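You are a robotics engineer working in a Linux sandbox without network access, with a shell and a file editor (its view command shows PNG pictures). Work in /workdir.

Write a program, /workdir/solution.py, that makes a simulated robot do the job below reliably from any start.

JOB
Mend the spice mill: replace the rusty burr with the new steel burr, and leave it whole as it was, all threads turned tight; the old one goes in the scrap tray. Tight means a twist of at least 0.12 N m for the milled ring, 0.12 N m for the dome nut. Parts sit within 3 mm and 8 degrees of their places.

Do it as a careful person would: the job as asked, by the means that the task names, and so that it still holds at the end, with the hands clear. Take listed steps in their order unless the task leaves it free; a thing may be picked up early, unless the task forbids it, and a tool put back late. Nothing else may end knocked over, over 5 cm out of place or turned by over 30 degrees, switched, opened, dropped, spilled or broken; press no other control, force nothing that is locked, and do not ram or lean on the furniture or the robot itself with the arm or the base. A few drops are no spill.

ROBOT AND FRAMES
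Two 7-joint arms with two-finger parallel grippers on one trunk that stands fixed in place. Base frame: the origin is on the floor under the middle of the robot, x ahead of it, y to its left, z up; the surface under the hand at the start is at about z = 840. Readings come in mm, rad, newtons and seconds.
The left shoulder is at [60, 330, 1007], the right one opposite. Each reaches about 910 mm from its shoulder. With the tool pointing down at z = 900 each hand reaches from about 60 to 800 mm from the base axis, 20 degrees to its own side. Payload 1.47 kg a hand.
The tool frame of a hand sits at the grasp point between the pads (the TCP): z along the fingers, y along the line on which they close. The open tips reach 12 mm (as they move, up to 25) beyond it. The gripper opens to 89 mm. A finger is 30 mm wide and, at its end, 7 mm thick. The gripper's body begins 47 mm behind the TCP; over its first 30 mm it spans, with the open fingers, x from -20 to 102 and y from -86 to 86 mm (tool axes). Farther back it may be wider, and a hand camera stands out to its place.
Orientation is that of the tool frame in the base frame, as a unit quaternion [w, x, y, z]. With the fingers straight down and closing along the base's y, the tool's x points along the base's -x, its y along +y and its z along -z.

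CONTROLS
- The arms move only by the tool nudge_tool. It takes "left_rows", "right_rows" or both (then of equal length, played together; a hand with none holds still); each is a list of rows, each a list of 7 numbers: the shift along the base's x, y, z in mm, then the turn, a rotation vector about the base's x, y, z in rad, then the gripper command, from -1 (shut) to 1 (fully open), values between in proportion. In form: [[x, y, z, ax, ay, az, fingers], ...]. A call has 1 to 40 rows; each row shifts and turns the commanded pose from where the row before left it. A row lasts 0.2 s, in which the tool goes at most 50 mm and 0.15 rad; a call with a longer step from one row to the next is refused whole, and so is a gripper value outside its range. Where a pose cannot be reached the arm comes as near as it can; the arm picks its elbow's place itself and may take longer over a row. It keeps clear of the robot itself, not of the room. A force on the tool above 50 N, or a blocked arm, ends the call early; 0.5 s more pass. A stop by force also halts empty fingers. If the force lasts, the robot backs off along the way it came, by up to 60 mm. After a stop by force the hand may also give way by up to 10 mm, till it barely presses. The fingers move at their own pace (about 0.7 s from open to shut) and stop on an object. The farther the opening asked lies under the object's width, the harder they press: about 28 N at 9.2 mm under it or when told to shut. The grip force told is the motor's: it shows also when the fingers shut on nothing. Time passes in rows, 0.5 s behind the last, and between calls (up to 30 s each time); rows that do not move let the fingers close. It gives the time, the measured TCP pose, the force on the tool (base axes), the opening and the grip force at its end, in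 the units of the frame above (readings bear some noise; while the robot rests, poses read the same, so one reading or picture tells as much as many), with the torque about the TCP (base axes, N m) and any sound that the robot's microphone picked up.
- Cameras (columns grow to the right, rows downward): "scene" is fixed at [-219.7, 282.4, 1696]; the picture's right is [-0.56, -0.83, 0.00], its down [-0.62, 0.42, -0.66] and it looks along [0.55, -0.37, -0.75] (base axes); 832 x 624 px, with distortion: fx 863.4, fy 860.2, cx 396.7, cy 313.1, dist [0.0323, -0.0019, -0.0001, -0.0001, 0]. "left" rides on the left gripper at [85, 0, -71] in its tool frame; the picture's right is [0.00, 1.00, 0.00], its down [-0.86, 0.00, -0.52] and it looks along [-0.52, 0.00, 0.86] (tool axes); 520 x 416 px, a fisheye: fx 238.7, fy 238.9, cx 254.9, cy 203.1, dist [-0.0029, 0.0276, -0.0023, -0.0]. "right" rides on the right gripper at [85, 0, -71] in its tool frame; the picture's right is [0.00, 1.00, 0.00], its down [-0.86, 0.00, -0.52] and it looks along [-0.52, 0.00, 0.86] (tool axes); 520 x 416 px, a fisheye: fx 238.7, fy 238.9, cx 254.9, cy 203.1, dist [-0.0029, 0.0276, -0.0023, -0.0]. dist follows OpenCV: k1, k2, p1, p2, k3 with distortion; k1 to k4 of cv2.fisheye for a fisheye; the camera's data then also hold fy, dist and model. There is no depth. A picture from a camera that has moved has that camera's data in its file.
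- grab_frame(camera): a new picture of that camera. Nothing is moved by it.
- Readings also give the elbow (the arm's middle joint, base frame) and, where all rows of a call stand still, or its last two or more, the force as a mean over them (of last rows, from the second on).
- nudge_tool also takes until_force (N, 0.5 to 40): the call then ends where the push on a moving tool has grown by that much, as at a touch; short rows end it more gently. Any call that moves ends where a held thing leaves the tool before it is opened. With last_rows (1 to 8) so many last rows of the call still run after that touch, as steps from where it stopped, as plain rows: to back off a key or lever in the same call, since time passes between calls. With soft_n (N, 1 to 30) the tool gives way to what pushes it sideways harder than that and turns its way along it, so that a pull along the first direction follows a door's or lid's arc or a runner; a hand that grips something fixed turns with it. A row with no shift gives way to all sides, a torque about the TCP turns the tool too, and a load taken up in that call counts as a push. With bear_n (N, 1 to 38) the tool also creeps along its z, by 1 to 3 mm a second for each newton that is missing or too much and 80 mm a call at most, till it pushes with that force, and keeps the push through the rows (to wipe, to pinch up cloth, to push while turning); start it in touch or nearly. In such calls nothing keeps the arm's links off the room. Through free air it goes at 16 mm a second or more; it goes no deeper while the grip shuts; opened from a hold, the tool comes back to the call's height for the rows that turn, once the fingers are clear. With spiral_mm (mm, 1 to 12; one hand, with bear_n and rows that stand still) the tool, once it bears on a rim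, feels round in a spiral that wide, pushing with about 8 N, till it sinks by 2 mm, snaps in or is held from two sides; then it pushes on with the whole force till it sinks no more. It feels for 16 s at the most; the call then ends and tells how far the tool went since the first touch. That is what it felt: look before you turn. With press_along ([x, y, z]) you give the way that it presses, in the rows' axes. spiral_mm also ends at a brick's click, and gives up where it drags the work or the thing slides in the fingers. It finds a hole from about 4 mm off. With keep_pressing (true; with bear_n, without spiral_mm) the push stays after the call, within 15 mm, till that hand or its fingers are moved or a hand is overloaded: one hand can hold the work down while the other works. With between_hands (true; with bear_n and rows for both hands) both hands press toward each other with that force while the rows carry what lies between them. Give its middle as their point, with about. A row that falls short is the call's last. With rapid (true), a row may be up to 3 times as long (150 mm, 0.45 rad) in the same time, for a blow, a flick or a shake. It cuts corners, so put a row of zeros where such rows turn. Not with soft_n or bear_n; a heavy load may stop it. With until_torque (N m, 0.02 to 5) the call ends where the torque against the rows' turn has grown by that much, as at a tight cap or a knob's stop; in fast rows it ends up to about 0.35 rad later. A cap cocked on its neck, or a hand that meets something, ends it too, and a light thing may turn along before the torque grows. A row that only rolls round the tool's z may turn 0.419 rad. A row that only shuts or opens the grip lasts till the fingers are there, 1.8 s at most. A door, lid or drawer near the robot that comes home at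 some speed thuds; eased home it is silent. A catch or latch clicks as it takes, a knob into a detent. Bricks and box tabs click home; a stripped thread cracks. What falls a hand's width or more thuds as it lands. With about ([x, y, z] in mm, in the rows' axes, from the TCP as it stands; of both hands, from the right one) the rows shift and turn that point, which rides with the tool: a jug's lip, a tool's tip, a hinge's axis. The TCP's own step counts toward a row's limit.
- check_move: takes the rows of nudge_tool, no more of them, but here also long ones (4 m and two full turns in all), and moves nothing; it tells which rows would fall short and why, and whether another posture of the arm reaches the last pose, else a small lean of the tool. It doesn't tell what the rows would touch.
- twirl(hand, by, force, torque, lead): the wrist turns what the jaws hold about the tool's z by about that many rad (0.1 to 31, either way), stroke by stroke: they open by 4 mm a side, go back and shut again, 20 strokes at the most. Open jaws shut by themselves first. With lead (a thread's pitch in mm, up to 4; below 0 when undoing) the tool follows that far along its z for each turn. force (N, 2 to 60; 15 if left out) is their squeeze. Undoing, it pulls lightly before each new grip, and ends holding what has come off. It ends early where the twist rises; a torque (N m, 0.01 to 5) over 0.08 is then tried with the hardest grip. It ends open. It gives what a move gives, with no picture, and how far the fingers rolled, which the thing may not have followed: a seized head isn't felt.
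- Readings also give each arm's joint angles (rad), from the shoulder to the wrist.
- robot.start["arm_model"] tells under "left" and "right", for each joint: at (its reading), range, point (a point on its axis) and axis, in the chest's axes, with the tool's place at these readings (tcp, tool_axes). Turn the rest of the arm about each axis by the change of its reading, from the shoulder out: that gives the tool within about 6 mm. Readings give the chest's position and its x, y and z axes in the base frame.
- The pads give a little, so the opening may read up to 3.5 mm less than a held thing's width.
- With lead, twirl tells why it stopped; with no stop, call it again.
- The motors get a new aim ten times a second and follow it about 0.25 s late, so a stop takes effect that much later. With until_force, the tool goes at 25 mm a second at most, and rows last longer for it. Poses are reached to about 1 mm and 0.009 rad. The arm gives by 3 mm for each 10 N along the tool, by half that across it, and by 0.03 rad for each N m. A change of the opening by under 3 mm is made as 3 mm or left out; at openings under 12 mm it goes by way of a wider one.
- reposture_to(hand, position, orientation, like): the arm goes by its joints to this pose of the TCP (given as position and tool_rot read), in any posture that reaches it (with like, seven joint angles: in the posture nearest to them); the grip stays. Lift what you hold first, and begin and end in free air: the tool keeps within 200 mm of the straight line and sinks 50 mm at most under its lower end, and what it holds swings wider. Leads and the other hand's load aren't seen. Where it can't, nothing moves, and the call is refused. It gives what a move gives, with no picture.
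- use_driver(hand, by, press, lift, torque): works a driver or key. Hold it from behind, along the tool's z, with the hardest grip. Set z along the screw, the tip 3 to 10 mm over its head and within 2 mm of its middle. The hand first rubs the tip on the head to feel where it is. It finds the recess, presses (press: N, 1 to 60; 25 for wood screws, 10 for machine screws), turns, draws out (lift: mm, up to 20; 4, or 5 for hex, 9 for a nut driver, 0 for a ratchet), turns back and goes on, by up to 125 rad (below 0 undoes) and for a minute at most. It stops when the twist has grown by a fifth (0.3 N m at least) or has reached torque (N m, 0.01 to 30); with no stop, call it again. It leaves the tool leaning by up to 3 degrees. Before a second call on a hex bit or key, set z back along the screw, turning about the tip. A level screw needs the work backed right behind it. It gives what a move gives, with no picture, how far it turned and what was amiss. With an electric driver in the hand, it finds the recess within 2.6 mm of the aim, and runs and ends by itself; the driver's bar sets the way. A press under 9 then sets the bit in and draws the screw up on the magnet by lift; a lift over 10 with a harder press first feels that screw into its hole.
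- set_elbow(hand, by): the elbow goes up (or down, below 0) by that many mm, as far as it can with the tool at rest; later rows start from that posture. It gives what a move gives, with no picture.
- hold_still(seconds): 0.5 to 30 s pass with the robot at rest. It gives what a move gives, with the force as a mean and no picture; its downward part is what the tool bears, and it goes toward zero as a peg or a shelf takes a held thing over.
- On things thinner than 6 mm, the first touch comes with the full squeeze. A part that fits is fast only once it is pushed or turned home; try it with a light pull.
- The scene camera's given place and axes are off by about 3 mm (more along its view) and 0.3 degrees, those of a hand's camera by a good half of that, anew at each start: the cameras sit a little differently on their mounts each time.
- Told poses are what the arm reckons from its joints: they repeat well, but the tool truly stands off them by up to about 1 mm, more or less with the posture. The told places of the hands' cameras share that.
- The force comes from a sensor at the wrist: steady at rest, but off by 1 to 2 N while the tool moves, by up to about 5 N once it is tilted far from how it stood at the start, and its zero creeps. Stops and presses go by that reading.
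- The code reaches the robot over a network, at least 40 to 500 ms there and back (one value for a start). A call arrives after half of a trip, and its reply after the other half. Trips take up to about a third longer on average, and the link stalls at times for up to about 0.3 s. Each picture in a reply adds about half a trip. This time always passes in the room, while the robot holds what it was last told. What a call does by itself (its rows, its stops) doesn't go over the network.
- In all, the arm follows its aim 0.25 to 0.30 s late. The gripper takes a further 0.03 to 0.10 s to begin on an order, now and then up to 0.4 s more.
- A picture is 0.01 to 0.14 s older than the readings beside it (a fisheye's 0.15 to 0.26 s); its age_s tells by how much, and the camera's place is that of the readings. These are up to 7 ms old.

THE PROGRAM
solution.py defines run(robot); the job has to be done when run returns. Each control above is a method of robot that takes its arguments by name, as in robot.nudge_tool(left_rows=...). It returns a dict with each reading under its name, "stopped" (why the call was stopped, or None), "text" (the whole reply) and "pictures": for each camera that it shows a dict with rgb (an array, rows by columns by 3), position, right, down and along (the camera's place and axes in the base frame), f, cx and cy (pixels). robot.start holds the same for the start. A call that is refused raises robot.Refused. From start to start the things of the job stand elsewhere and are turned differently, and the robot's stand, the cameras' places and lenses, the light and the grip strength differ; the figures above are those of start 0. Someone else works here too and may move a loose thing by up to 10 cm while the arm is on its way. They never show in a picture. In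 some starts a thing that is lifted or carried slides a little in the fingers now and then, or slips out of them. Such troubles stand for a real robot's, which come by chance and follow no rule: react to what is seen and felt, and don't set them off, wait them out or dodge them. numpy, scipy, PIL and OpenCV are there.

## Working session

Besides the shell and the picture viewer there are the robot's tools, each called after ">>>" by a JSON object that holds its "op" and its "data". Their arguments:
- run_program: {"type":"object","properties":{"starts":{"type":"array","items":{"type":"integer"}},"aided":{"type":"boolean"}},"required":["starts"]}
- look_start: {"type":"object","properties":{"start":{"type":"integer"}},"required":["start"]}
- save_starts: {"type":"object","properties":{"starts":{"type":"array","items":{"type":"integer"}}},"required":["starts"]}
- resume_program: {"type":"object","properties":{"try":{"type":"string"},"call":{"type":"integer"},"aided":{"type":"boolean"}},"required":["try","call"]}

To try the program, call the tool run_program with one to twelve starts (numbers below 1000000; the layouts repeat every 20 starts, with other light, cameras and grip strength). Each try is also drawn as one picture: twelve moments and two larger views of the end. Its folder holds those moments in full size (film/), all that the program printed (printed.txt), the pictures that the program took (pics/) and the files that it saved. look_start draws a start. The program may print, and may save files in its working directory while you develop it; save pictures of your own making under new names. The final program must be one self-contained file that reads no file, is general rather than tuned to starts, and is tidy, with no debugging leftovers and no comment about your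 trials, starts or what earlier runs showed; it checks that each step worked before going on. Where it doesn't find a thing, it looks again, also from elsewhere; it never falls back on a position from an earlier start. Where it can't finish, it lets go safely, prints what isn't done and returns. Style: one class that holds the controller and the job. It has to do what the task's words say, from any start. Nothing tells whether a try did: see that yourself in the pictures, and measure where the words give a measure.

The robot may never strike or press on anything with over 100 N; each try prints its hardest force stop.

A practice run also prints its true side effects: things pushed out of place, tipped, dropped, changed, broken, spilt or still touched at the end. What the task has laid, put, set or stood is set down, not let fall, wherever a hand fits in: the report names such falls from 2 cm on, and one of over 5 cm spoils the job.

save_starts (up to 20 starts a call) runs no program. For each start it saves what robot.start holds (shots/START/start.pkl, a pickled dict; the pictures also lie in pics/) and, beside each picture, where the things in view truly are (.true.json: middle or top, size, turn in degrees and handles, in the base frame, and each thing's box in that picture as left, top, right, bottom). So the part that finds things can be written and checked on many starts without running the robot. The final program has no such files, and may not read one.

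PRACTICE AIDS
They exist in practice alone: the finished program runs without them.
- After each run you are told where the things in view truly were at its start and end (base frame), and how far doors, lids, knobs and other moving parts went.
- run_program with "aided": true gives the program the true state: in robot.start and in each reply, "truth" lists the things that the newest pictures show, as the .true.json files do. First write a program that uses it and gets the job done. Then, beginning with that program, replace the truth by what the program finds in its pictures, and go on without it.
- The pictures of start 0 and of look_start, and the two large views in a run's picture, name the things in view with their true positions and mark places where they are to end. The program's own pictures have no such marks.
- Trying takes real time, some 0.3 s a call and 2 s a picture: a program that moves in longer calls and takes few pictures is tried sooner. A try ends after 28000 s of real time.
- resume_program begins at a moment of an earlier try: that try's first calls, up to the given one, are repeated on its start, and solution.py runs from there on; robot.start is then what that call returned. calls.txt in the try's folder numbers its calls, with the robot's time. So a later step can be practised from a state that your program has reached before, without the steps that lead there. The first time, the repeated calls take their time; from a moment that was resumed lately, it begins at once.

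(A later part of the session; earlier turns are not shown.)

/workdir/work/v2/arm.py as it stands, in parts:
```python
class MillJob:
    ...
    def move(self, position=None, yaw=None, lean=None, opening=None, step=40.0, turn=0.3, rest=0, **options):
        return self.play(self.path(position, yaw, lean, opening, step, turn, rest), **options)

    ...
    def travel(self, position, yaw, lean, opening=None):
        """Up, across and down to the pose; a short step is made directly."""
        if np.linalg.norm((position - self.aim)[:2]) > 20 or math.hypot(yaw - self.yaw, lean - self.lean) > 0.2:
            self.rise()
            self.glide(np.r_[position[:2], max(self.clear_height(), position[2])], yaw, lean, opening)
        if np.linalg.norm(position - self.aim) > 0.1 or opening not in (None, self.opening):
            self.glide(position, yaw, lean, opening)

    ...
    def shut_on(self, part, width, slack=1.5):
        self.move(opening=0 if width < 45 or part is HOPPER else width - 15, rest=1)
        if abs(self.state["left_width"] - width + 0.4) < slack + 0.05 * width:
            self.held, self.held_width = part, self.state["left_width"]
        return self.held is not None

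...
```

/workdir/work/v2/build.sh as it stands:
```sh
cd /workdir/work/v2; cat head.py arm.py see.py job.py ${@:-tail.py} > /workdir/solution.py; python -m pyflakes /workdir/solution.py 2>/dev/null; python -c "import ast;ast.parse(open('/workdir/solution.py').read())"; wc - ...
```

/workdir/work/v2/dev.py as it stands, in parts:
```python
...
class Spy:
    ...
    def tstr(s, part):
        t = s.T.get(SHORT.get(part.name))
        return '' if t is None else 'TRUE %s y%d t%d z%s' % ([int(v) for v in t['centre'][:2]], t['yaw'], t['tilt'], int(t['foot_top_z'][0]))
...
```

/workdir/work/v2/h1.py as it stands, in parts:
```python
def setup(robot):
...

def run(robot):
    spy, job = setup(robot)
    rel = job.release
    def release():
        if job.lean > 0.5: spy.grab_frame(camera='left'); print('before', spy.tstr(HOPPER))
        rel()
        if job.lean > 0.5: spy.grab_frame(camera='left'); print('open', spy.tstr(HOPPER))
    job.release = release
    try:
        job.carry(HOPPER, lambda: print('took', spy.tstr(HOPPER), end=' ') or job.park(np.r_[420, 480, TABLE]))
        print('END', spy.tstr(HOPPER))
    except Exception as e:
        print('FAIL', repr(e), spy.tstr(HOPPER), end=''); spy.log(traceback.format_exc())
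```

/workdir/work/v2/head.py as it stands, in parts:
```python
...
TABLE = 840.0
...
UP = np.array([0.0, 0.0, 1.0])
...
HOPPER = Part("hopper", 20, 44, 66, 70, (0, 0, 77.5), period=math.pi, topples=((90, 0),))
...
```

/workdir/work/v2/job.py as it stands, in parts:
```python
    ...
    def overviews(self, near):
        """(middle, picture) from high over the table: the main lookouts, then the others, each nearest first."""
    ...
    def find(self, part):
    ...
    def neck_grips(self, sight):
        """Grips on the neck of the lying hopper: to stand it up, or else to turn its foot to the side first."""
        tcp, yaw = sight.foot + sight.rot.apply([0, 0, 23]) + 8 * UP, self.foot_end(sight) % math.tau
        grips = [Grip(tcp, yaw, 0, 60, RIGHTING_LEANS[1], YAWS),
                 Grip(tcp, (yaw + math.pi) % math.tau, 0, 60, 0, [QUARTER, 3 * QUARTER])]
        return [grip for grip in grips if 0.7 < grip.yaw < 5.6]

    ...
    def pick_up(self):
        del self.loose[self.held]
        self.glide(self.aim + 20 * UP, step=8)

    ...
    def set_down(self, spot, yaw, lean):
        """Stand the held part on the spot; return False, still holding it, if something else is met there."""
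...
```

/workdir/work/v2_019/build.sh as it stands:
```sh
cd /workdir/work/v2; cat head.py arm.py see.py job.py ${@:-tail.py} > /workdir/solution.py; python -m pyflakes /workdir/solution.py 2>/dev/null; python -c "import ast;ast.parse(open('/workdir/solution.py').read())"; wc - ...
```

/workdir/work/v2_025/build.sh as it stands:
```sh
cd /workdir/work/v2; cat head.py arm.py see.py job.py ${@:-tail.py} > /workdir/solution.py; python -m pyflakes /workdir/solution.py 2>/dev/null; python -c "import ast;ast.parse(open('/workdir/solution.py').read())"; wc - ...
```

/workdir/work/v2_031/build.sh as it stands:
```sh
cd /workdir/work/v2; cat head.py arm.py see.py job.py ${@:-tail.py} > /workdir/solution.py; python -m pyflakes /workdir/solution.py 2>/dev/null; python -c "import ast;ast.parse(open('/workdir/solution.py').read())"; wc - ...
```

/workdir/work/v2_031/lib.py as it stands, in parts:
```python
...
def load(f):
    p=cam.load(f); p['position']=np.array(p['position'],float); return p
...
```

View /workdir/work/o.png

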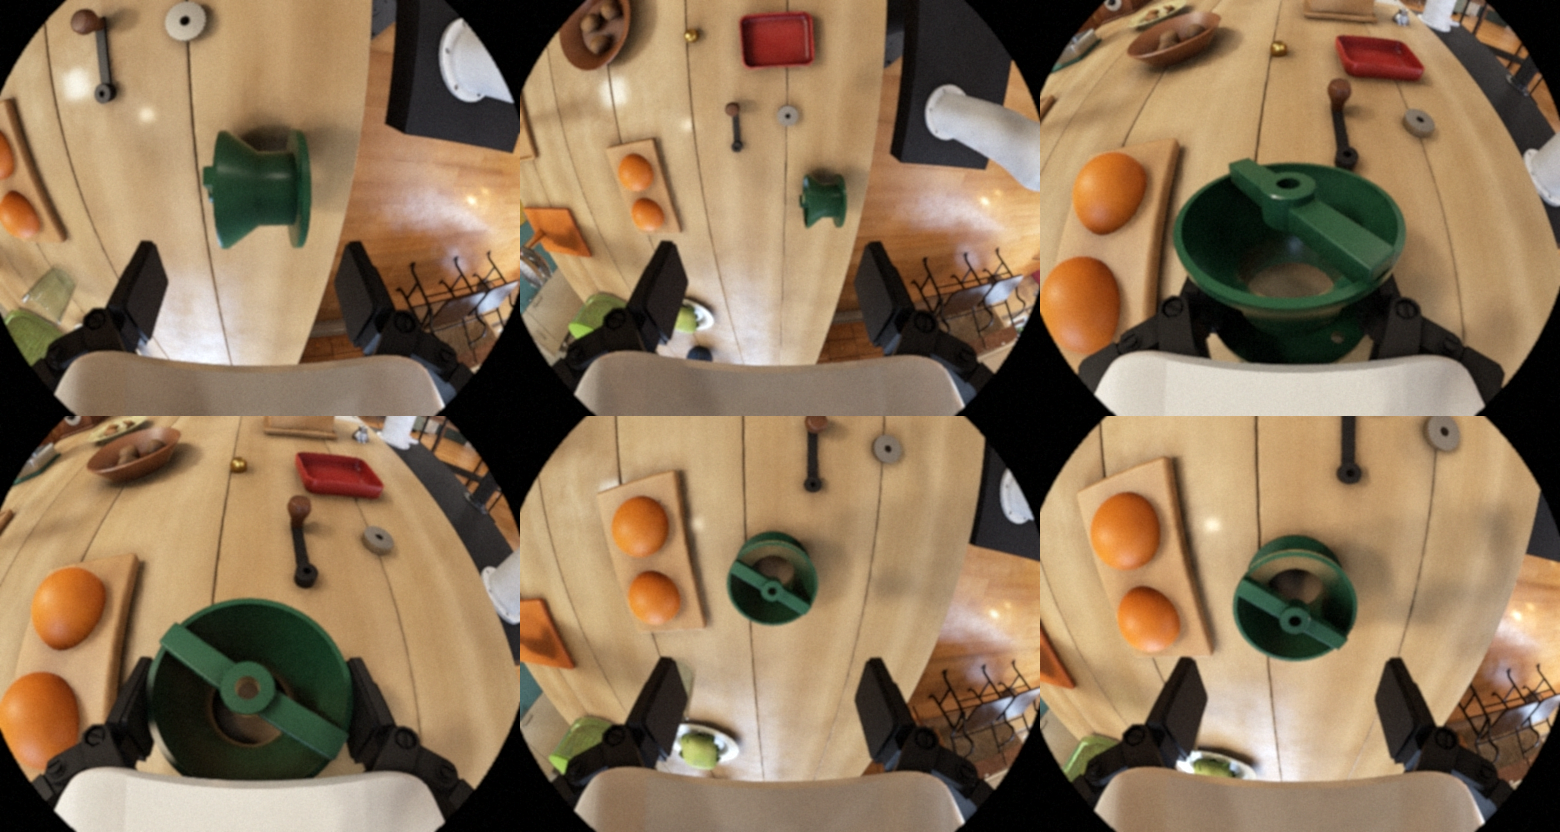

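```bash
cd /workdir/work/v2; python - <<'E'
s=open('h1.py').read()
s=s[:s.index('def run(robot)')]
open('h0.py','w').write(s)
open('h2.py','w').write('''
def run(robot):
    spy, job = setup(robot); job.deadline += 1500
    s = job.find(HOPPER); g = job.neck_grips(s)[0]
    job.travel(g.tcp + 40 * UP, g.yaw, 0, 72); job.move(g.tcp, step=4); job.shut_on(HOPPER, 60, 5)
    job.foot, job.twist = np.array([0, 0, 51.5]), 0; job.pick_up()
    job.set_down(np.r_[400, 470, TABLE], 0.25, 0); job.fallen.add(HOPPER); print('laid', spy.tstr(HOPPER))
    for mid, pic in itertools.islice(job.overviews(job.axis), 0): pass
    steps = list(job.steps())[5:]
    job.steps = lambda: steps
    job.run(); print('END', spy.clock, spy.n)
''')
E
sh build.sh dev.py h0.py h2.py
```

```text
1147 /workdir/solution.py
```

>>> {"op": "resume_program", "data": {"try": "041_start78", "call": 193, "aided": true}}

```text
start 78: the program ran to its end; ended at 1196 s after 400 calls; force stops 0; side effects: none; picture: runs/043_start78/film.png
truly, at the start (base frame, mm): new steel burr middle [347.0, 45.0, 854.0], turned 140.0 degrees; brass spacer middle [470.0, 20.0, 950.0], turned -90.0 degrees; mill hopper middle [470.0, 20.0, 943.0], turned -90.0 degrees; mill crank middle [470.0, -12.0, 1002.0], turned -90.0 degrees; milled ring middle [470.0, 20.0, 981.0], turned -90.0 degrees; dome nut middle [470.0, 20.0, 1007.0], turned -90.0 degrees; rusty burr middle [470.0, 20.0, 924.0], turned -90.0 degrees; scrap top [446.0, 238.0, 844.0], turned 4.0 degrees; scrap tray middle [446.0, 238.0, 851.0], turned 4.0 degrees; spice mill base middle [470.0, 20.0, 923.0], turned -90.0 degrees; spice mill leaflet middle [420.0, -275.0, 840.0], turned -90.0 degrees; walnut middle [702.0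, 152.0, 857.0], turned -166.0 degrees; walnut middle [730.0, 204.0, 857.0], turned 86.0 degrees; nut bowl middle [730.0, 170.0, 859.0], turned 90.0 degrees
truly, at the end (base frame, mm): new steel burr middle [473.0, 19.0, 924.0], turned 124.0 degrees; brass spacer middle [473.0, 20.0, 950.0], turned -100.0 degrees; mill hopper middle [473.0, 19.0, 943.0], turned 90.0 degrees; mill crank middle [471.0, -12.0, 1002.0], turned -92.0 degrees; milled ring middle [473.0, 20.0, 981.0], turned -61.0 degrees; dome nut middle [473.0, 20.0, 1007.0], turned 111.0 degrees; rusty burr middle [448.0, 239.0, 858.0], turned -89.0 degrees; scrap top [446.0, 238.0, 844.0], turned 4.0 degrees; spice mill base middle [473.0, 20.0, 923.0], turned -90.0 degrees; scrap tray middle [446.0, 238.0, 851.0], turned 4.0 degrees; walnut middle [702.0, 152.0, 857.0], turned -166.0 degrees; nut bowl middle [730.0, 170.0, 859.0], turned 90.0 degrees; walnut middle [730.0, 204.0, 857.0], turned 86.0 degrees; walnut middle [745.0, 162.0, 859.0], turned -31.0 degrees
laid TRUE [389, 467] y105 t90 z822
spiral 180; spiral 207; spiral 235; spiral 259; The milled ring withstands a twist of 0.32 N m.
spiral 313; spiral 357; The dome nut withstands a twist of 0.19 N m.
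The mill is whole again with the steel burr; the rusty burr is in the scrap tray.
END 1196.2 400
```

```bash
cd /workdir/runs/043_start78; grep -E "## (put_right|inspect hopper|grip hopper|thread_onto)" log.txt | cut -c1-170; cd /workdir/work/v2; python summ.py 043; sh build.sh; cp /workdir/solution.py /workdir/work/solution_044.py; tail -3 /workdir/solution.py
```

```text
   ## inspect hopper [410. 465.] False -> S(0.80 [346.8 480.1 883.5] h90.7 t90) axis [470.  20.] TRUE [377, 479] y-89 t90 z822 
   ## inspect hopper [400.6 469.5] False -> S(0.67 [423.  476.8 883.5] h-74.3 t88) axis [470.  20.] TRUE [389, 467] y105 t90 z822 
   ## put_right hopper S(0.67 [423.  476.8 883.5] h105.7 t88) [] -> None axis [470.  20.] TRUE [550, 495] y0 t90 z822 
   ## inspect hopper [550.2 491.5] False -> S(0.79 [553.1 462.9 884.5] h180.0 t92) axis [470.  20.] TRUE [550, 495] y0 t90 z822 
   ## put_right hopper S(0.79 [553.1 462.9 884.5] h-0.0 t92) [] -> None axis [470.  20.] TRUE [400, 462] y132 t0 z840 
   ## inspect hopper [400.5 457.9] False -> S(0.85 [403.2 462.4 840. ] h132.3 t0) axis [470.  20.] TRUE [400, 462] y132 t0 z840 
   ## grip hopper S(0.85 [403.2 462.4 840. ] h132.3 t0) [2.31] -> True axis [470.  20.] TRUE [402, 464] y132 t0 z840 
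   ## thread_onto_spindle -> True axis [470.8  20. ] TRUE [470, 20] y123 t1 z910 
   ## thread_onto_spindle -> True axis [470.8  20. ] TRUE [470, 20] y-102 t2 z939 
   ## inspect hopper [549.9 490.2] True -> S(0.84 [551.6 491.5 840. ] h133.0 t0) axis [470.8  20. ] TRUE [549, 491] y132 t0 z840 
   ## grip hopper S(0.84 [551.6 491.5 840. ] h133.0 t0) [2.32] -> True axis [470.8  20. ] TRUE [550, 493] y132 t0 z840 
   ## thread_onto_spindle -> True axis [470.8  20. ] TRUE [470, 21] y90 t0 z910 
   ## thread_onto_spindle -> True axis [472.   20.8] TRUE [472, 21] y-42 t0 z983 
   ## thread_onto_spindle -> True axis [474.4  19.7] TRUE [471, -12] y-92 t1 z985 
   ## thread_onto_spindle -> True axis [474.4  19.7] TRUE [472, 20] y118 t0 z1004 
043_start78 tight ['0.32/1', '0.20/2'] Fmax (8.7, '360', 'stroke<start_thread') inspect misses 1
1052 /workdir/solution.py

def run(robot):
    MillJob(robot).run()
```

>>> {"op": "run_program", "data": {"starts": [60,61,62,63,64,65,66,67,68,69]}}

```text
start 60: the program ran to its end; ended at 948 s after 471 calls; force stops 0; side effects: none; picture: runs/044_start60/film.png
truly, at the start (base frame, mm): new steel burr middle [228.0, 27.0, 854.0], turned -30.0 degrees; brass spacer middle [370.0, -30.0, 950.0], turned -90.0 degrees; mill hopper middle [370.0, -30.0, 943.0], turned -90.0 degrees; mill crank middle [370.0, -63.0, 1002.0], turned -90.0 degrees; milled ring middle [370.0, -30.0, 981.0], turned -90.0 degrees; dome nut middle [370.0, -30.0, 1007.0], turned -90.0 degrees; rusty burr middle [370.0, -30.0, 924.0], turned -90.0 degrees; scrap top [279.0, 125.0, 844.0], turned -9.0 degrees; spice mill base middle [370.0, -30.0, 923.0], turned -90.0 degrees; spice mill leaflet middle [313.0, -304.0, 840.0], turned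 -91.0 degrees; scrap tray middle [279.0, 125.0, 851.0], turned -9.0 degrees; walnut middle [602.0, 102.0, 857.0], turned -166.0 degrees
truly, at the end (base frame, mm): new steel burr middle [370.0, -30.0, 924.0], turned -31.0 degrees; brass spacer middle [370.0, -31.0, 950.0], turned -90.0 degrees; mill hopper middle [370.0, -30.0, 943.0], turned -90.0 degrees; mill crank middle [370.0, -62.0, 1002.0], turned -90.0 degrees; milled ring middle [370.0, -30.0, 981.0], turned 170.0 degrees; dome nut middle [370.0, -30.0, 1007.0], turned 167.0 degrees; rusty burr middle [279.0, 123.0, 858.0], turned -90.0 degrees; scrap top [279.0, 125.0, 844.0], turned -9.0 degrees; spice mill base middle [370.0, -30.0, 923.0], turned -90.0 degrees; scrap tray middle [279.0, 125.0, 851.0], turned -9.0 degrees; walnut middle [602.0, 102.0, 857.0], turned -166.0 degrees; nut bowl middle [630.0, 120.0, 859.0], turned 90.0 degrees; walnut middle [630.0, 153.0, 857.0], turned 86.0 degrees; walnut middle [645.0, 111.0, 859.0], turned -31.0 degrees
The milled ring withstands a twist of 0.31 N m.
The dome nut withstands a twist of 0.17 N m.
The mill is whole again with the steel burr; the rusty burr is in the scrap tray.

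start 61: the program ran to its end; ended at 909 s after 448 calls; force stops 0; side effects: none; picture: runs/044_start61/film.png
truly, at the start (base frame, mm): new steel burr middle [313.0, -75.0, 854.0], turned -176.0 degrees; brass spacer middle [370.0, -180.0, 950.0], turned -90.0 degrees; mill hopper middle [370.0, -180.0, 943.0], turned -90.0 degrees; mill crank middle [370.0, -212.0, 1002.0], turned -90.0 degrees; milled ring middle [370.0, -180.0, 981.0], turned -90.0 degrees; dome nut middle [370.0, -180.0, 1007.0], turned -90.0 degrees; rusty burr middle [370.0, -180.0, 924.0], turned -90.0 degrees; scrap top [326.0, 55.0, 844.0], turned 42.0 degrees; scrap tray middle [326.0, 55.0, 851.0], turned 42.0 degrees; spice mill base middle [370.0, -180.0, 923.0], turned -90.0 degrees; walnut middle [602.0, -48.0, 857.0], turned -166.0 degrees; walnut middle [630.0, 4.0, 857.0], turned 86.0 degrees; nut bowl middle [630.0, -30.0, 859.0], turned 90.0 degrees; walnut middle [645.0, -38.0, 859.0], turned -31.0 degrees; orange half middle [600.0, 235.0, 871.0], turned 90.0 degrees; spice mill leaflet middle [320.0, -470.0, 840.0], turned -89.0 degrees
truly, at the end (base frame, mm): new steel burr middle [370.0, -179.0, 924.0], turned -172.0 degrees; brass spacer middle [370.0, -180.0, 950.0], turned -90.0 degrees; mill hopper middle [370.0, -180.0, 943.0], turned -90.0 degrees; mill crank middle [373.0, -212.0, 1002.0], turned -85.0 degrees; milled ring middle [370.0, -180.0, 981.0], turned 72.0 degrees; dome nut middle [370.0, -180.0, 1007.0], turned 73.0 degrees; rusty burr middle [326.0, 54.0, 858.0], turned -90.0 degrees; scrap top [326.0, 55.0, 844.0], turned 42.0 degrees; spice mill base middle [370.0, -180.0, 923.0], turned -90.0 degrees; scrap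 tray middle [326.0, 55.0, 851.0], turned 42.0 degrees; walnut middle [602.0, -48.0, 857.0], turned -166.0 degrees; nut bowl middle [630.0, -30.0, 859.0], turned 90.0 degrees; walnut middle [630.0, 4.0, 857.0], turned 86.0 degrees; spice mill leaflet middle [320.0, -470.0, 840.0], turned -89.0 degrees; walnut middle [645.0, -38.0, 859.0], turned -31.0 degrees
The milled ring withstands a twist of 0.32 N m.
The dome nut withstands a twist of 0.16 N m.
The mill is whole again with the steel burr; the rusty burr is in the scrap tray.

start 62: the program ran to its end; ended at 847 s after 457 calls; force stops 0; side effects: none; picture: runs/044_start62/film.png
truly, at the start (base frame, mm): new steel burr middle [226.0, -33.0, 854.0], turned -95.0 degrees; brass spacer middle [370.0, -80.0, 950.0], turned -90.0 degrees; mill hopper middle [370.0, -80.0, 943.0], turned -90.0 degrees; mill crank middle [370.0, -112.0, 1002.0], turned -90.0 degrees; milled ring middle [370.0, -80.0, 981.0], turned -90.0 degrees; dome nut middle [370.0, -80.0, 1007.0], turned -90.0 degrees; rusty burr middle [370.0, -80.0, 924.0], turned -90.0 degrees; scrap top [278.0, 96.0, 844.0], turned 148.0 degrees; scrap tray middle [278.0, 96.0, 851.0], turned 148.0 degrees; spice mill base middle [370.0, -80.0, 923.0], turned -90.0 degrees; spice mill leaflet middle [320.0, -375.0, 840.0], turned -90.0 degrees; walnut middle [602.0, 52.0, 857.0], turned -166.0 degrees; walnut middle [630.0, 104.0, 857.0], turned 86.0 degrees; nut bowl middle [630.0, 70.0, 859.0], turned 90.0 degrees; walnut middle [645.0, 62.0, 859.0], turned -31.0 degrees
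truly, at the end (base frame, mm): new steel burr middle [370.0, -80.0, 924.0], turned -96.0 degrees; brass spacer middle [370.0, -80.0, 950.0], turned -90.0 degrees; mill hopper middle [370.0, -80.0, 943.0], turned -90.0 degrees; mill crank middle [371.0, -112.0, 1002.0], turned -89.0 degrees; milled ring middle [370.0, -80.0, 981.0], turned 148.0 degrees; dome nut middle [370.0, -80.0, 1007.0], turned 145.0 degrees; rusty burr middle [278.0, 96.0, 858.0], turned -95.0 degrees; scrap top [278.0, 96.0, 844.0], turned 148.0 degrees; spice mill base middle [370.0, -80.0, 923.0], turned -90.0 degrees; scrap tray middle [278.0, 96.0, 851.0], turned 148.0 degrees; walnut middle [602.0, 52.0, 857.0], turned -166.0 degrees; nut bowl middle [630.0, 70.0, 859.0], turned 90.0 degrees; walnut middle [630.0, 104.0, 857.0], turned 86.0 degrees; walnut middle [645.0, 62.0, 859.0], turned -31.0 degrees; spice mill leaflet middle [320.0, -375.0, 840.0], turned -90.0 degrees
The milled ring withstands a twist of 0.22 N m.
The dome nut withstands a twist of 0.17 N m.
The mill is whole again with the steel burr; the rusty burr is in the scrap tray.

start 63: the program ran to its end; ended at 856 s after 473 calls; force stops 0; side effects: none; picture: runs/044_start63/film.png
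truly, at the start (base frame, mm): new steel burr middle [339.0, 124.0, 854.0], turned -87.0 degrees; brass spacer middle [420.0, 20.0, 950.0], turned -90.0 degrees; mill hopper middle [420.0, 20.0, 943.0], turned -90.0 degrees; mill crank middle [420.0, -13.0, 1002.0], turned -90.0 degrees; milled ring middle [420.0, 20.0, 981.0], turned -90.0 degrees; dome nut middle [420.0, 20.0, 1007.0], turned -90.0 degrees; rusty burr middle [420.0, 20.0, 924.0], turned -90.0 degrees; scrap top [470.0, 190.0, 844.0], turned -90.0 degrees; scrap tray middle [470.0, 190.0, 851.0], turned -90.0 degrees; spice mill base middle [420.0, 20.0, 923.0], turned -90.0 degrees
truly, at the end (base frame, mm): new steel burr middle [419.0, 20.0, 924.0], turned -87.0 degrees; brass spacer middle [420.0, 20.0, 950.0], turned -90.0 degrees; mill hopper middle [420.0, 19.0, 943.0], turned -90.0 degrees; mill crank middle [421.0, -12.0, 1002.0], turned -88.0 degrees; milled ring middle [420.0, 20.0, 981.0], turned -170.0 degrees; dome nut middle [420.0, 20.0, 1007.0], turned 142.0 degrees; rusty burr middle [469.0, 189.0, 858.0], turned -90.0 degrees; scrap top [470.0, 190.0, 844.0], turned -90.0 degrees; spice mill base middle [420.0, 20.0, 923.0], turned -90.0 degrees; scrap tray middle [470.0, 190.0, 851.0], turned -90.0 degrees; walnut middle [652.0, 152.0, 857.0], turned -166.0 degrees; nut bowl middle [680.0, 170.0, 859.0], turned 90.0 degrees; walnut middle [680.0, 203.0, 857.0], turned 86.0 degrees; walnut middle [695.0, 161.0, 859.0], turned -31.0 degrees
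The milled ring withstands a twist of 0.29 N m.
The dome nut withstands a twist of 0.22 N m.
The mill is whole again with the steel burr; the rusty burr is in the scrap tray.

start 64: the program ran to its end; ended at 1047 s after 530 calls; force stops 0; side effects: none; picture: runs/044_start64/film.png
truly, at the start (base frame, mm): new steel burr middle [252.0, 53.0, 854.0], turned 156.0 degrees; brass spacer middle [370.0, -80.0, 950.0], turned -90.0 degrees; mill hopper middle [370.0, -80.0, 943.0], turned -90.0 degrees; mill crank middle [370.0, -113.0, 1002.0], turned -90.0 degrees; milled ring middle [370.0, -80.0, 981.0], turned -90.0 degrees; dome nut middle [370.0, -80.0, 1007.0], turned -90.0 degrees; rusty burr middle [370.0, -80.0, 924.0], turned -90.0 degrees; scrap top [391.0, 91.0, 844.0], turned -107.0 degrees; scrap tray middle [391.0, 91.0, 851.0], turned -107.0 degrees; spice mill base middle [370.0, -80.0, 923.0], turned -90.0 degrees; walnut middle [602.0, 52.0, 857.0], turned -166.0 degrees; walnut middle [630.0, 103.0, 857.0], turned 86.0 degrees; nut bowl middle [630.0, 70.0, 859.0], turned 90.0 degrees; walnut middle [645.0, 61.0, 859.0], turned -31.0 degrees; orange half middle [600.0, 335.0, 871.0], turned 90.0 degrees; spice mill leaflet middle [320.0, -375.0, 840.0], turned -90.0 degrees
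truly, at the end (base frame, mm): new steel burr middle [370.0, -81.0, 924.0], turned 76.0 degrees; brass spacer middle [370.0, -80.0, 950.0], turned -86.0 degrees; mill hopper middle [370.0, -80.0, 943.0], turned -90.0 degrees; mill crank middle [370.0, -112.0, 1002.0], turned -90.0 degrees; milled ring middle [370.0, -80.0, 981.0], turned 143.0 degrees; dome nut middle [370.0, -80.0, 1007.0], turned 39.0 degrees; rusty burr middle [392.0, 90.0, 858.0], turned -87.0 degrees; scrap top [391.0, 91.0, 844.0], turned -107.0 degrees; spice mill base middle [370.0, -80.0, 923.0], turned -90.0 degrees; scrap tray middle [391.0, 91.0, 851.0], turned -107.0 degrees; walnut middle [602.0, 52.0, 857.0], turned -166.0 degrees; nut bowl middle [630.0, 70.0, 859.0], turned 90.0 degrees; walnut middle [630.0, 103.0, 857.0], turned 86.0 degrees; walnut middle [645.0, 61.0, 859.0], turned -31.0 degrees; spice mill leaflet middle [320.0, -375.0, 840.0], turned -90.0 degrees
Taking it again, as the rusty burr slipped out of the fingers.
Taking it again, as the steel burr slipped out of the fingers.
The milled ring withstands a twist of 0.19 N m.
The dome nut withstands a twist of 0.19 N m.
The mill is whole again with the steel burr; the rusty burr is in the scrap tray.

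start 65: the program ran to its end; ended at 821 s after 445 calls; force stops 0; side effects: none; picture: runs/044_start65/film.png
truly, at the start (base frame, mm): new steel burr middle [303.0, 122.0, 854.0], turned -179.0 degrees; brass spacer middle [370.0, -80.0, 950.0], turned -90.0 degrees; mill hopper middle [370.0, -80.0, 943.0], turned -90.0 degrees; mill crank middle [370.0, -112.0, 1002.0], turned -90.0 degrees; milled ring middle [370.0, -80.0, 981.0], turned -90.0 degrees; dome nut middle [370.0, -80.0, 1007.0], turned -90.0 degrees; rusty burr middle [370.0, -80.0, 924.0], turned -90.0 degrees; scrap top [420.0, 90.0, 844.0], turned -90.0 degrees; spice mill base middle [370.0, -80.0, 923.0], turned -90.0 degrees; scrap tray middle [420.0, 90.0, 851.0], turned -90.0 degrees; spice mill leaflet middle [313.0, -372.0, 840.0], turned -89.0 degrees; walnut middle [602.0, 52.0, 857.0], turned -166.0 degrees; walnut middle [630.0, 104.0, 857.0], turned 86.0 degrees; nut bowl middle [630.0, 70.0, 859.0], turned 90.0 degrees
truly, at the end (base frame, mm): new steel burr middle [370.0, -80.0, 924.0], turned -178.0 degrees; brass spacer middle [370.0, -79.0, 950.0], turned -90.0 degrees; mill hopper middle [370.0, -79.0, 943.0], turned -90.0 degrees; mill crank middle [370.0, -112.0, 1002.0], turned -90.0 degrees; milled ring middle [370.0, -80.0, 981.0], turned 154.0 degrees; dome nut middle [370.0, -80.0, 1007.0], turned 147.0 degrees; rusty burr middle [421.0, 90.0, 858.0], turned -86.0 degrees; scrap top [420.0, 90.0, 844.0], turned -90.0 degrees; spice mill base middle [370.0, -80.0, 923.0], turned -90.0 degrees; scrap tray middle [420.0, 90.0, 851.0], turned -90.0 degrees; walnut middle [602.0, 52.0, 857.0], turned -166.0 degrees; nut bowl middle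 [630.0, 70.0, 859.0], turned 90.0 degrees; walnut middle [630.0, 104.0, 857.0], turned 86.0 degrees; walnut middle [645.0, 62.0, 859.0], turned -31.0 degrees; spice mill leaflet middle [313.0, -372.0, 840.0], turned -89.0 degrees
The milled ring withstands a twist of 0.21 N m.
The dome nut withstands a twist of 0.18 N m.
The mill is whole again with the steel burr; the rusty burr is in the scrap tray.

start 66: the program ran to its end; ended at 864 s after 482 calls; force stops 0; side effects: none; picture: runs/044_start66/film.png
truly, at the start (base frame, mm): new steel burr middle [240.0, 48.0, 854.0], turned -150.0 degrees; brass spacer middle [370.0, -30.0, 950.0], turned -90.0 degrees; mill hopper middle [370.0, -30.0, 943.0], turned -90.0 degrees; mill crank middle [370.0, -63.0, 1002.0], turned -90.0 degrees; milled ring middle [370.0, -30.0, 981.0], turned -90.0 degrees; dome nut middle [370.0, -30.0, 1007.0], turned -90.0 degrees; rusty burr middle [370.0, -30.0, 924.0], turned -90.0 degrees; scrap top [346.0, 125.0, 844.0], turned 87.0 degrees; scrap tray middle [346.0, 125.0, 851.0], turned 87.0 degrees; spice mill base middle [370.0, -30.0, 923.0], turned -90.0 degrees; walnut middle [602.0, 102.0, 857.0], turned -166.0 degrees; spice mill leaflet middle [320.0, -325.0, 840.0], turned -90.0 degrees; walnut middle [630.0, 153.0, 857.0], turned 86.0 degrees; nut bowl middle [630.0, 120.0, 859.0], turned 90.0 degrees
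truly, at the end (base frame, mm): new steel burr middle [371.0, -29.0, 924.0], turned -149.0 degrees; brass spacer middle [370.0, -29.0, 950.0], turned -144.0 degrees; mill hopper middle [370.0, -29.0, 943.0], turned -90.0 degrees; mill crank middle [372.0, -62.0, 1002.0], turned -87.0 degrees; milled ring middle [370.0, -29.0, 981.0], turned 177.0 degrees; dome nut middle [370.0, -29.0, 1007.0], turned 178.0 degrees; rusty burr middle [344.0, 125.0, 858.0], turned -90.0 degrees; scrap top [346.0, 125.0, 844.0], turned 87.0 degrees; scrap tray middle [346.0, 125.0, 851.0], turned 87.0 degrees; spice mill base middle [370.0, -29.0, 923.0], turned -90.0 degrees; walnut middle [602.0, 102.0, 857.0], turned -166.0 degrees; nut bowl middle [630.0, 120.0, 859.0], turned 90.0 degrees; walnut middle [630.0, 153.0, 857.0], turned 86.0 degrees; walnut middle [645.0, 111.0, 859.0], turned -31.0 degrees
The milled ring withstands a twist of 0.21 N m.
The dome nut withstands a twist of 0.21 N m.
The mill is whole again with the steel burr; the rusty burr is in the scrap tray.

start 67: the program ran to its end; ended at 941 s after 465 calls; force stops 0; side effects: none; picture: runs/044_start67/film.png
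truly, at the start (base frame, mm): new steel burr middle [252.0, 162.0, 854.0], turned -138.0 degrees; brass spacer middle [370.0, -30.0, 950.0], turned -90.0 degrees; mill hopper middle [370.0, -30.0, 943.0], turned -90.0 degrees; mill crank middle [370.0, -62.0, 1002.0], turned -90.0 degrees; milled ring middle [370.0, -30.0, 981.0], turned -90.0 degrees; dome nut middle [370.0, -30.0, 1007.0], turned -90.0 degrees; rusty burr middle [370.0, -30.0, 924.0], turned -90.0 degrees; scrap top [368.0, 115.0, 844.0], turned 153.0 degrees; scrap tray middle [368.0, 115.0, 851.0], turned 153.0 degrees; spice mill base middle [370.0, -30.0, 923.0], turned -90.0 degrees; walnut middle [602.0, 102.0, 857.0], turned -166.0 degrees; walnut middle [630.0, 154.0, 857.0], turned 86.0 degrees; nut bowl middle [630.0, 120.0, 859.0], turned 90.0 degrees; walnut middle [645.0, 112.0, 859.0], turned -31.0 degrees; orange half middle [600.0, 385.0, 871.0], turned 90.0 degrees
truly, at the end (base frame, mm): new steel burr middle [371.0, -30.0, 924.0], turned -141.0 degrees; brass spacer middle [371.0, -30.0, 950.0], turned -99.0 degrees; mill hopper middle [371.0, -30.0, 943.0], turned -90.0 degrees; mill crank middle [372.0, -62.0, 1002.0], turned -87.0 degrees; milled ring middle [371.0, -30.0, 981.0], turned 177.0 degrees; dome nut middle [371.0, -30.0, 1007.0], turned 159.0 degrees; rusty burr middle [369.0, 114.0, 858.0], turned -90.0 degrees; scrap top [368.0, 115.0, 844.0], turned 153.0 degrees; scrap tray middle [368.0, 115.0, 851.0], turned 153.0 degrees; spice mill base middle [371.0, -30.0, 923.0], turned -90.0 degrees; walnut middle [602.0, 102.0, 857.0], turned -166.0 degrees; nut bowl middle [630.0, 120.0, 859.0], turned 90.0 degrees; walnut middle [630.0, 154.0, 857.0],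 turned 86.0 degrees; walnut middle [645.0, 112.0, 859.0], turned -31.0 degrees
Taking it again, as the hopper slipped out of the fingers.
The milled ring withstands a twist of 0.27 N m.
The dome nut withstands a twist of 0.19 N m.
The mill is whole again with the steel burr; the rusty burr is in the scrap tray.

start 68: the program ran to its end; ended at 980 s after 512 calls; force stops 0; side effects: none; picture: runs/044_start68/film.png
truly, at the start (base frame, mm): new steel burr middle [521.0, 126.0, 854.0], turned 156.0 degrees; brass spacer middle [470.0, 20.0, 950.0], turned -90.0 degrees; mill hopper middle [470.0, 20.0, 943.0], turned -90.0 degrees; mill crank middle [470.0, -13.0, 1002.0], turned -90.0 degrees; milled ring middle [470.0, 20.0, 981.0], turned -90.0 degrees; dome nut middle [470.0, 20.0, 1007.0], turned -90.0 degrees; rusty burr middle [470.0, 20.0, 924.0], turned -90.0 degrees; scrap top [442.0, 227.0, 844.0], turned 30.0 degrees; spice mill base middle [470.0, 20.0, 923.0], turned -90.0 degrees; spice mill leaflet middle [415.0, -268.0, 840.0], turned -91.0 degrees; scrap tray middle [442.0, 227.0, 851.0], turned 30.0 degrees
truly, at the end (base frame, mm): new steel burr middle [470.0, 21.0, 924.0], turned 152.0 degrees; brass spacer middle [470.0, 21.0, 950.0], turned -82.0 degrees; mill hopper middle [470.0, 21.0, 943.0], turned -90.0 degrees; mill crank middle [471.0, -11.0, 1002.0], turned -88.0 degrees; milled ring middle [470.0, 21.0, 981.0], turned 163.0 degrees; dome nut middle [470.0, 21.0, 1007.0], turned 169.0 degrees; rusty burr middle [440.0, 226.0, 858.0], turned -85.0 degrees; scrap top [442.0, 227.0, 844.0], turned 30.0 degrees; spice mill base middle [470.0, 21.0, 923.0], turned -90.0 degrees; scrap tray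 middle [442.0, 227.0, 851.0], turned 30.0 degrees; walnut middle [702.0, 152.0, 857.0], turned -166.0 degrees; nut bowl middle [730.0, 170.0, 859.0], turned 90.0 degrees; walnut middle [730.0, 203.0, 857.0], turned 86.0 degrees; walnut middle [745.0, 161.0, 859.0], turned -31.0 degrees
The milled ring withstands a twist of 0.20 N m.
Taking it again, as the crank slipped out of the fingers.
The dome nut withstands a twist of 0.17 N m.
The mill is whole again with the steel burr; the rusty burr is in the scrap tray.

start 69: the program ran to its end; ended at 775 s after 469 calls; force stops 0; side effects: none; picture: runs/044_start69/film.png
truly, at the start (base frame, mm): new steel burr middle [306.0, 70.0, 854.0], turned 19.0 degrees; brass spacer middle [420.0, -130.0, 950.0], turned -90.0 degrees; mill hopper middle [420.0, -130.0, 943.0], turned -90.0 degrees; mill crank middle [420.0, -162.0, 1002.0], turned -90.0 degrees; milled ring middle [420.0, -130.0, 981.0], turned -90.0 degrees; dome nut middle [420.0, -130.0, 1007.0], turned -90.0 degrees; rusty burr middle [420.0, -130.0, 924.0], turned -90.0 degrees; scrap top [470.0, 40.0, 844.0], turned -90.0 degrees; spice mill base middle [420.0, -130.0, 923.0], turned -90.0 degrees; spice mill leaflet middle [366.0, -410.0, 840.0], turned -90.0 degrees; scrap tray middle [470.0, 40.0, 851.0], turned -90.0 degrees
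truly, at the end (base frame, mm): new steel burr middle [420.0, -129.0, 924.0], turned 19.0 degrees; brass spacer middle [579.0, 375.0, 848.0], turned 35.0 degrees; mill hopper middle [410.0, 321.0, 873.0], turned -90.0 degrees; mill crank middle [450.0, 188.0, 856.0], turned -89.0 degrees; milled ring middle [369.0, 211.0, 845.0], turned -60.0 degrees; dome nut middle [370.0, 130.0, 850.0], turned -51.0 degrees; rusty burr middle [469.0, 38.0, 858.0], turned -90.0 degrees; scrap top [470.0, 40.0, 844.0], turned -90.0 degrees; spice mill base middle [420.0, -130.0, 923.0], turned -90.0 degrees; scrap tray middle [470.0, 40.0, 851.0], turned -90.0 degrees; walnut middle [652.0, 2.0, 857.0], turned -166.0 degrees; nut bowl middle [680.0, 20.0, 859.0], turned 90.0 degrees; walnut middle [680.0, 54.0, 857.0], turned 86.0 degrees; walnut middle [695.0, 12.0, 859.0], turned -31.0 degrees; spice mill leaflet middle [366.0, -410.0, 840.0], turned -90.0 degrees
Taking it again, as the brass spacer slipped out of the fingers.
Stopped, as the fingers get no hold of the brass spacer. Not done: fit the brass spacer; fit the hopper; fit the milled ring; fit the crank; fit the dome nut.
```

```bash
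cd /workdir/runs/044_start69; sed -n '275,470p' calls.txt | awk '{printf "%s:%s:%s ", $1,int($2),substr($4,1,1)}'; echo; cd pics; python - <<'E'
import cv2,numpy as np,json,glob
fs=sorted(glob.glob('*_left.png'),key=lambda f:int(f.split('_')[0]))[-34:]
for f in fs: print(f[:3],[round(v) for v in json.load(open(f[:-3]+'json'))['position']],end='; ')
sel=[fs[i] for i in (4,6,8,9,-5,-2)]
print(sel)
ims=[cv2.imread(f) for f in sel]
cv2.imwrite('/workdir/work/o.png',np.vstack([np.hstack(ims[:3]),np.hstack(ims[3:])]))
E
```

```text
275:498:n 276:500:n 277:501:n 278:502:c 279:503:n 280:504:n 281:505:n 282:505:g 283:506:c 284:507:n 285:509:n 286:510:n 287:510:g 288:510:c 289:512:n 290:514:n 291:515:n 292:515:g 293:515:c 294:517:n 295:518:n 296:518:g 297:519:c 298:520:n 299:522:n 300:524:n 301:524:g 302:524:c 303:525:c 304:528:n 305:530:n 306:532:n 307:534:n 308:534:c 309:536:n 310:538:n 311:539:n 312:540:n 313:540:g 314:541:c 315:542:n 316:543:n 317:543:g 318:544:c 319:546:n 320:548:n 321:549:n 322:549:g 323:550:c 324:550:c 325:556:n 326:558:n 327:560:n 328:561:n 329:563:n 330:570:n 331:571:r 332:572:c 333:575:n 334:577:n 335:578:n 336:579:g 337:579:c 338:580:n 339:581:n 340:582:g 341:582:c 342:584:n 343:586:n 344:587:n 345:588:g 346:588:c 347:588:c 348:591:n 349:594:n 350:596:n 351:598:n 352:600:n 353:603:n 354:605:r 355:605:c 356:609:n 357:610:n 358:612:n 359:612:g 360:612:c 361:613:n 362:615:n 363:615:g 364:616:c 365:617:n 366:619:n 367:621:n 368:621:g 369:621:c 370:622:c 371:628:n 372:629:n 373:632:n 374:633:n 375:635:n 376:641:n 377:643:r 378:643:c 379:646:n 380:647:n 381:648:n 382:649:g 383:649:c 384:650:n 385:651:n 386:652:g 387:652:c 388:654:n 389:656:n 390:657:n 391:658:g 392:660:n 393:662:r 394:662:c 395:662:c 396:665:n 397:667:n 398:669:n 399:670:n 400:671:c 401:673:n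 402:674:n 403:676:n 404:677:n 405:677:g 406:677:c 407:678:n 408:680:n 409:680:g 410:680:c 411:682:n 412:684:n 413:685:n 414:686:g 415:686:c 416:687:c 417:693:n 418:694:n 419:697:n 420:698:n 421:700:n 422:706:n 423:708:r 424:708:c 425:712:n 426:714:n 427:715:n 428:715:g 429:716:c 430:717:n 431:718:n 432:718:g 433:719:c 434:720:n 435:723:n 436:724:n 437:724:g 438:725:c 439:725:c 440:728:n 441:730:n 442:732:n 443:734:n 444:736:n 445:739:n 446:740:r 447:741:c 448:743:n 449:745:n 450:746:n 451:746:g 452:746:c 453:748:n 454:749:n 455:749:g 456:750:c 457:751:n 458:754:n 459:755:n 460:755:g 461:756:c 462:756:c 463:762:n 464:764:n 465:766:n 466:767:n 467:769:n 468:771:n 469:774:n 
239 [419, -214, 1147]; 250 [471, 92, 1178]; 261 [400, 137, 1211]; 266 [400, -83, 1211]; 271 [469, -46, 1008]; 277 [306, -13, 1004]; 301 [420, -213, 1148]; 306 [553, 217, 997]; 323 [510, 204, 1061]; 328 [401, 137, 1210]; 333 [583, 293, 1062]; 337 [578, 290, 996]; 342 [400, 137, 1209]; 355 [578, 289, 1061]; 359 [578, 290, 996]; 364 [400, 136, 1209]; 379 [580, 289, 1063]; 383 [580, 290, 997]; 388 [401, 136, 1210]; 403 [580, 291, 1062]; 407 [580, 290, 997]; 412 [401, 137, 1209]; 427 [579, 289, 1062]; 431 [579, 290, 997]; 436 [401, 136, 1210]; 451 [579, 290, 1061]; 455 [578, 290, 996]; 460 [400, 136, 1208]; 475 [578, 290, 1062]; 479 [579, 291, 997]; 484 [401, 137, 1210]; 499 [578, 290, 1061]; 503 [579, 290, 996]; 508 [400, 136, 1209]; ['271_left.png', '301_left.png', '323_left.png', '328_left.png', '479_left.png', '503_left.png']
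```

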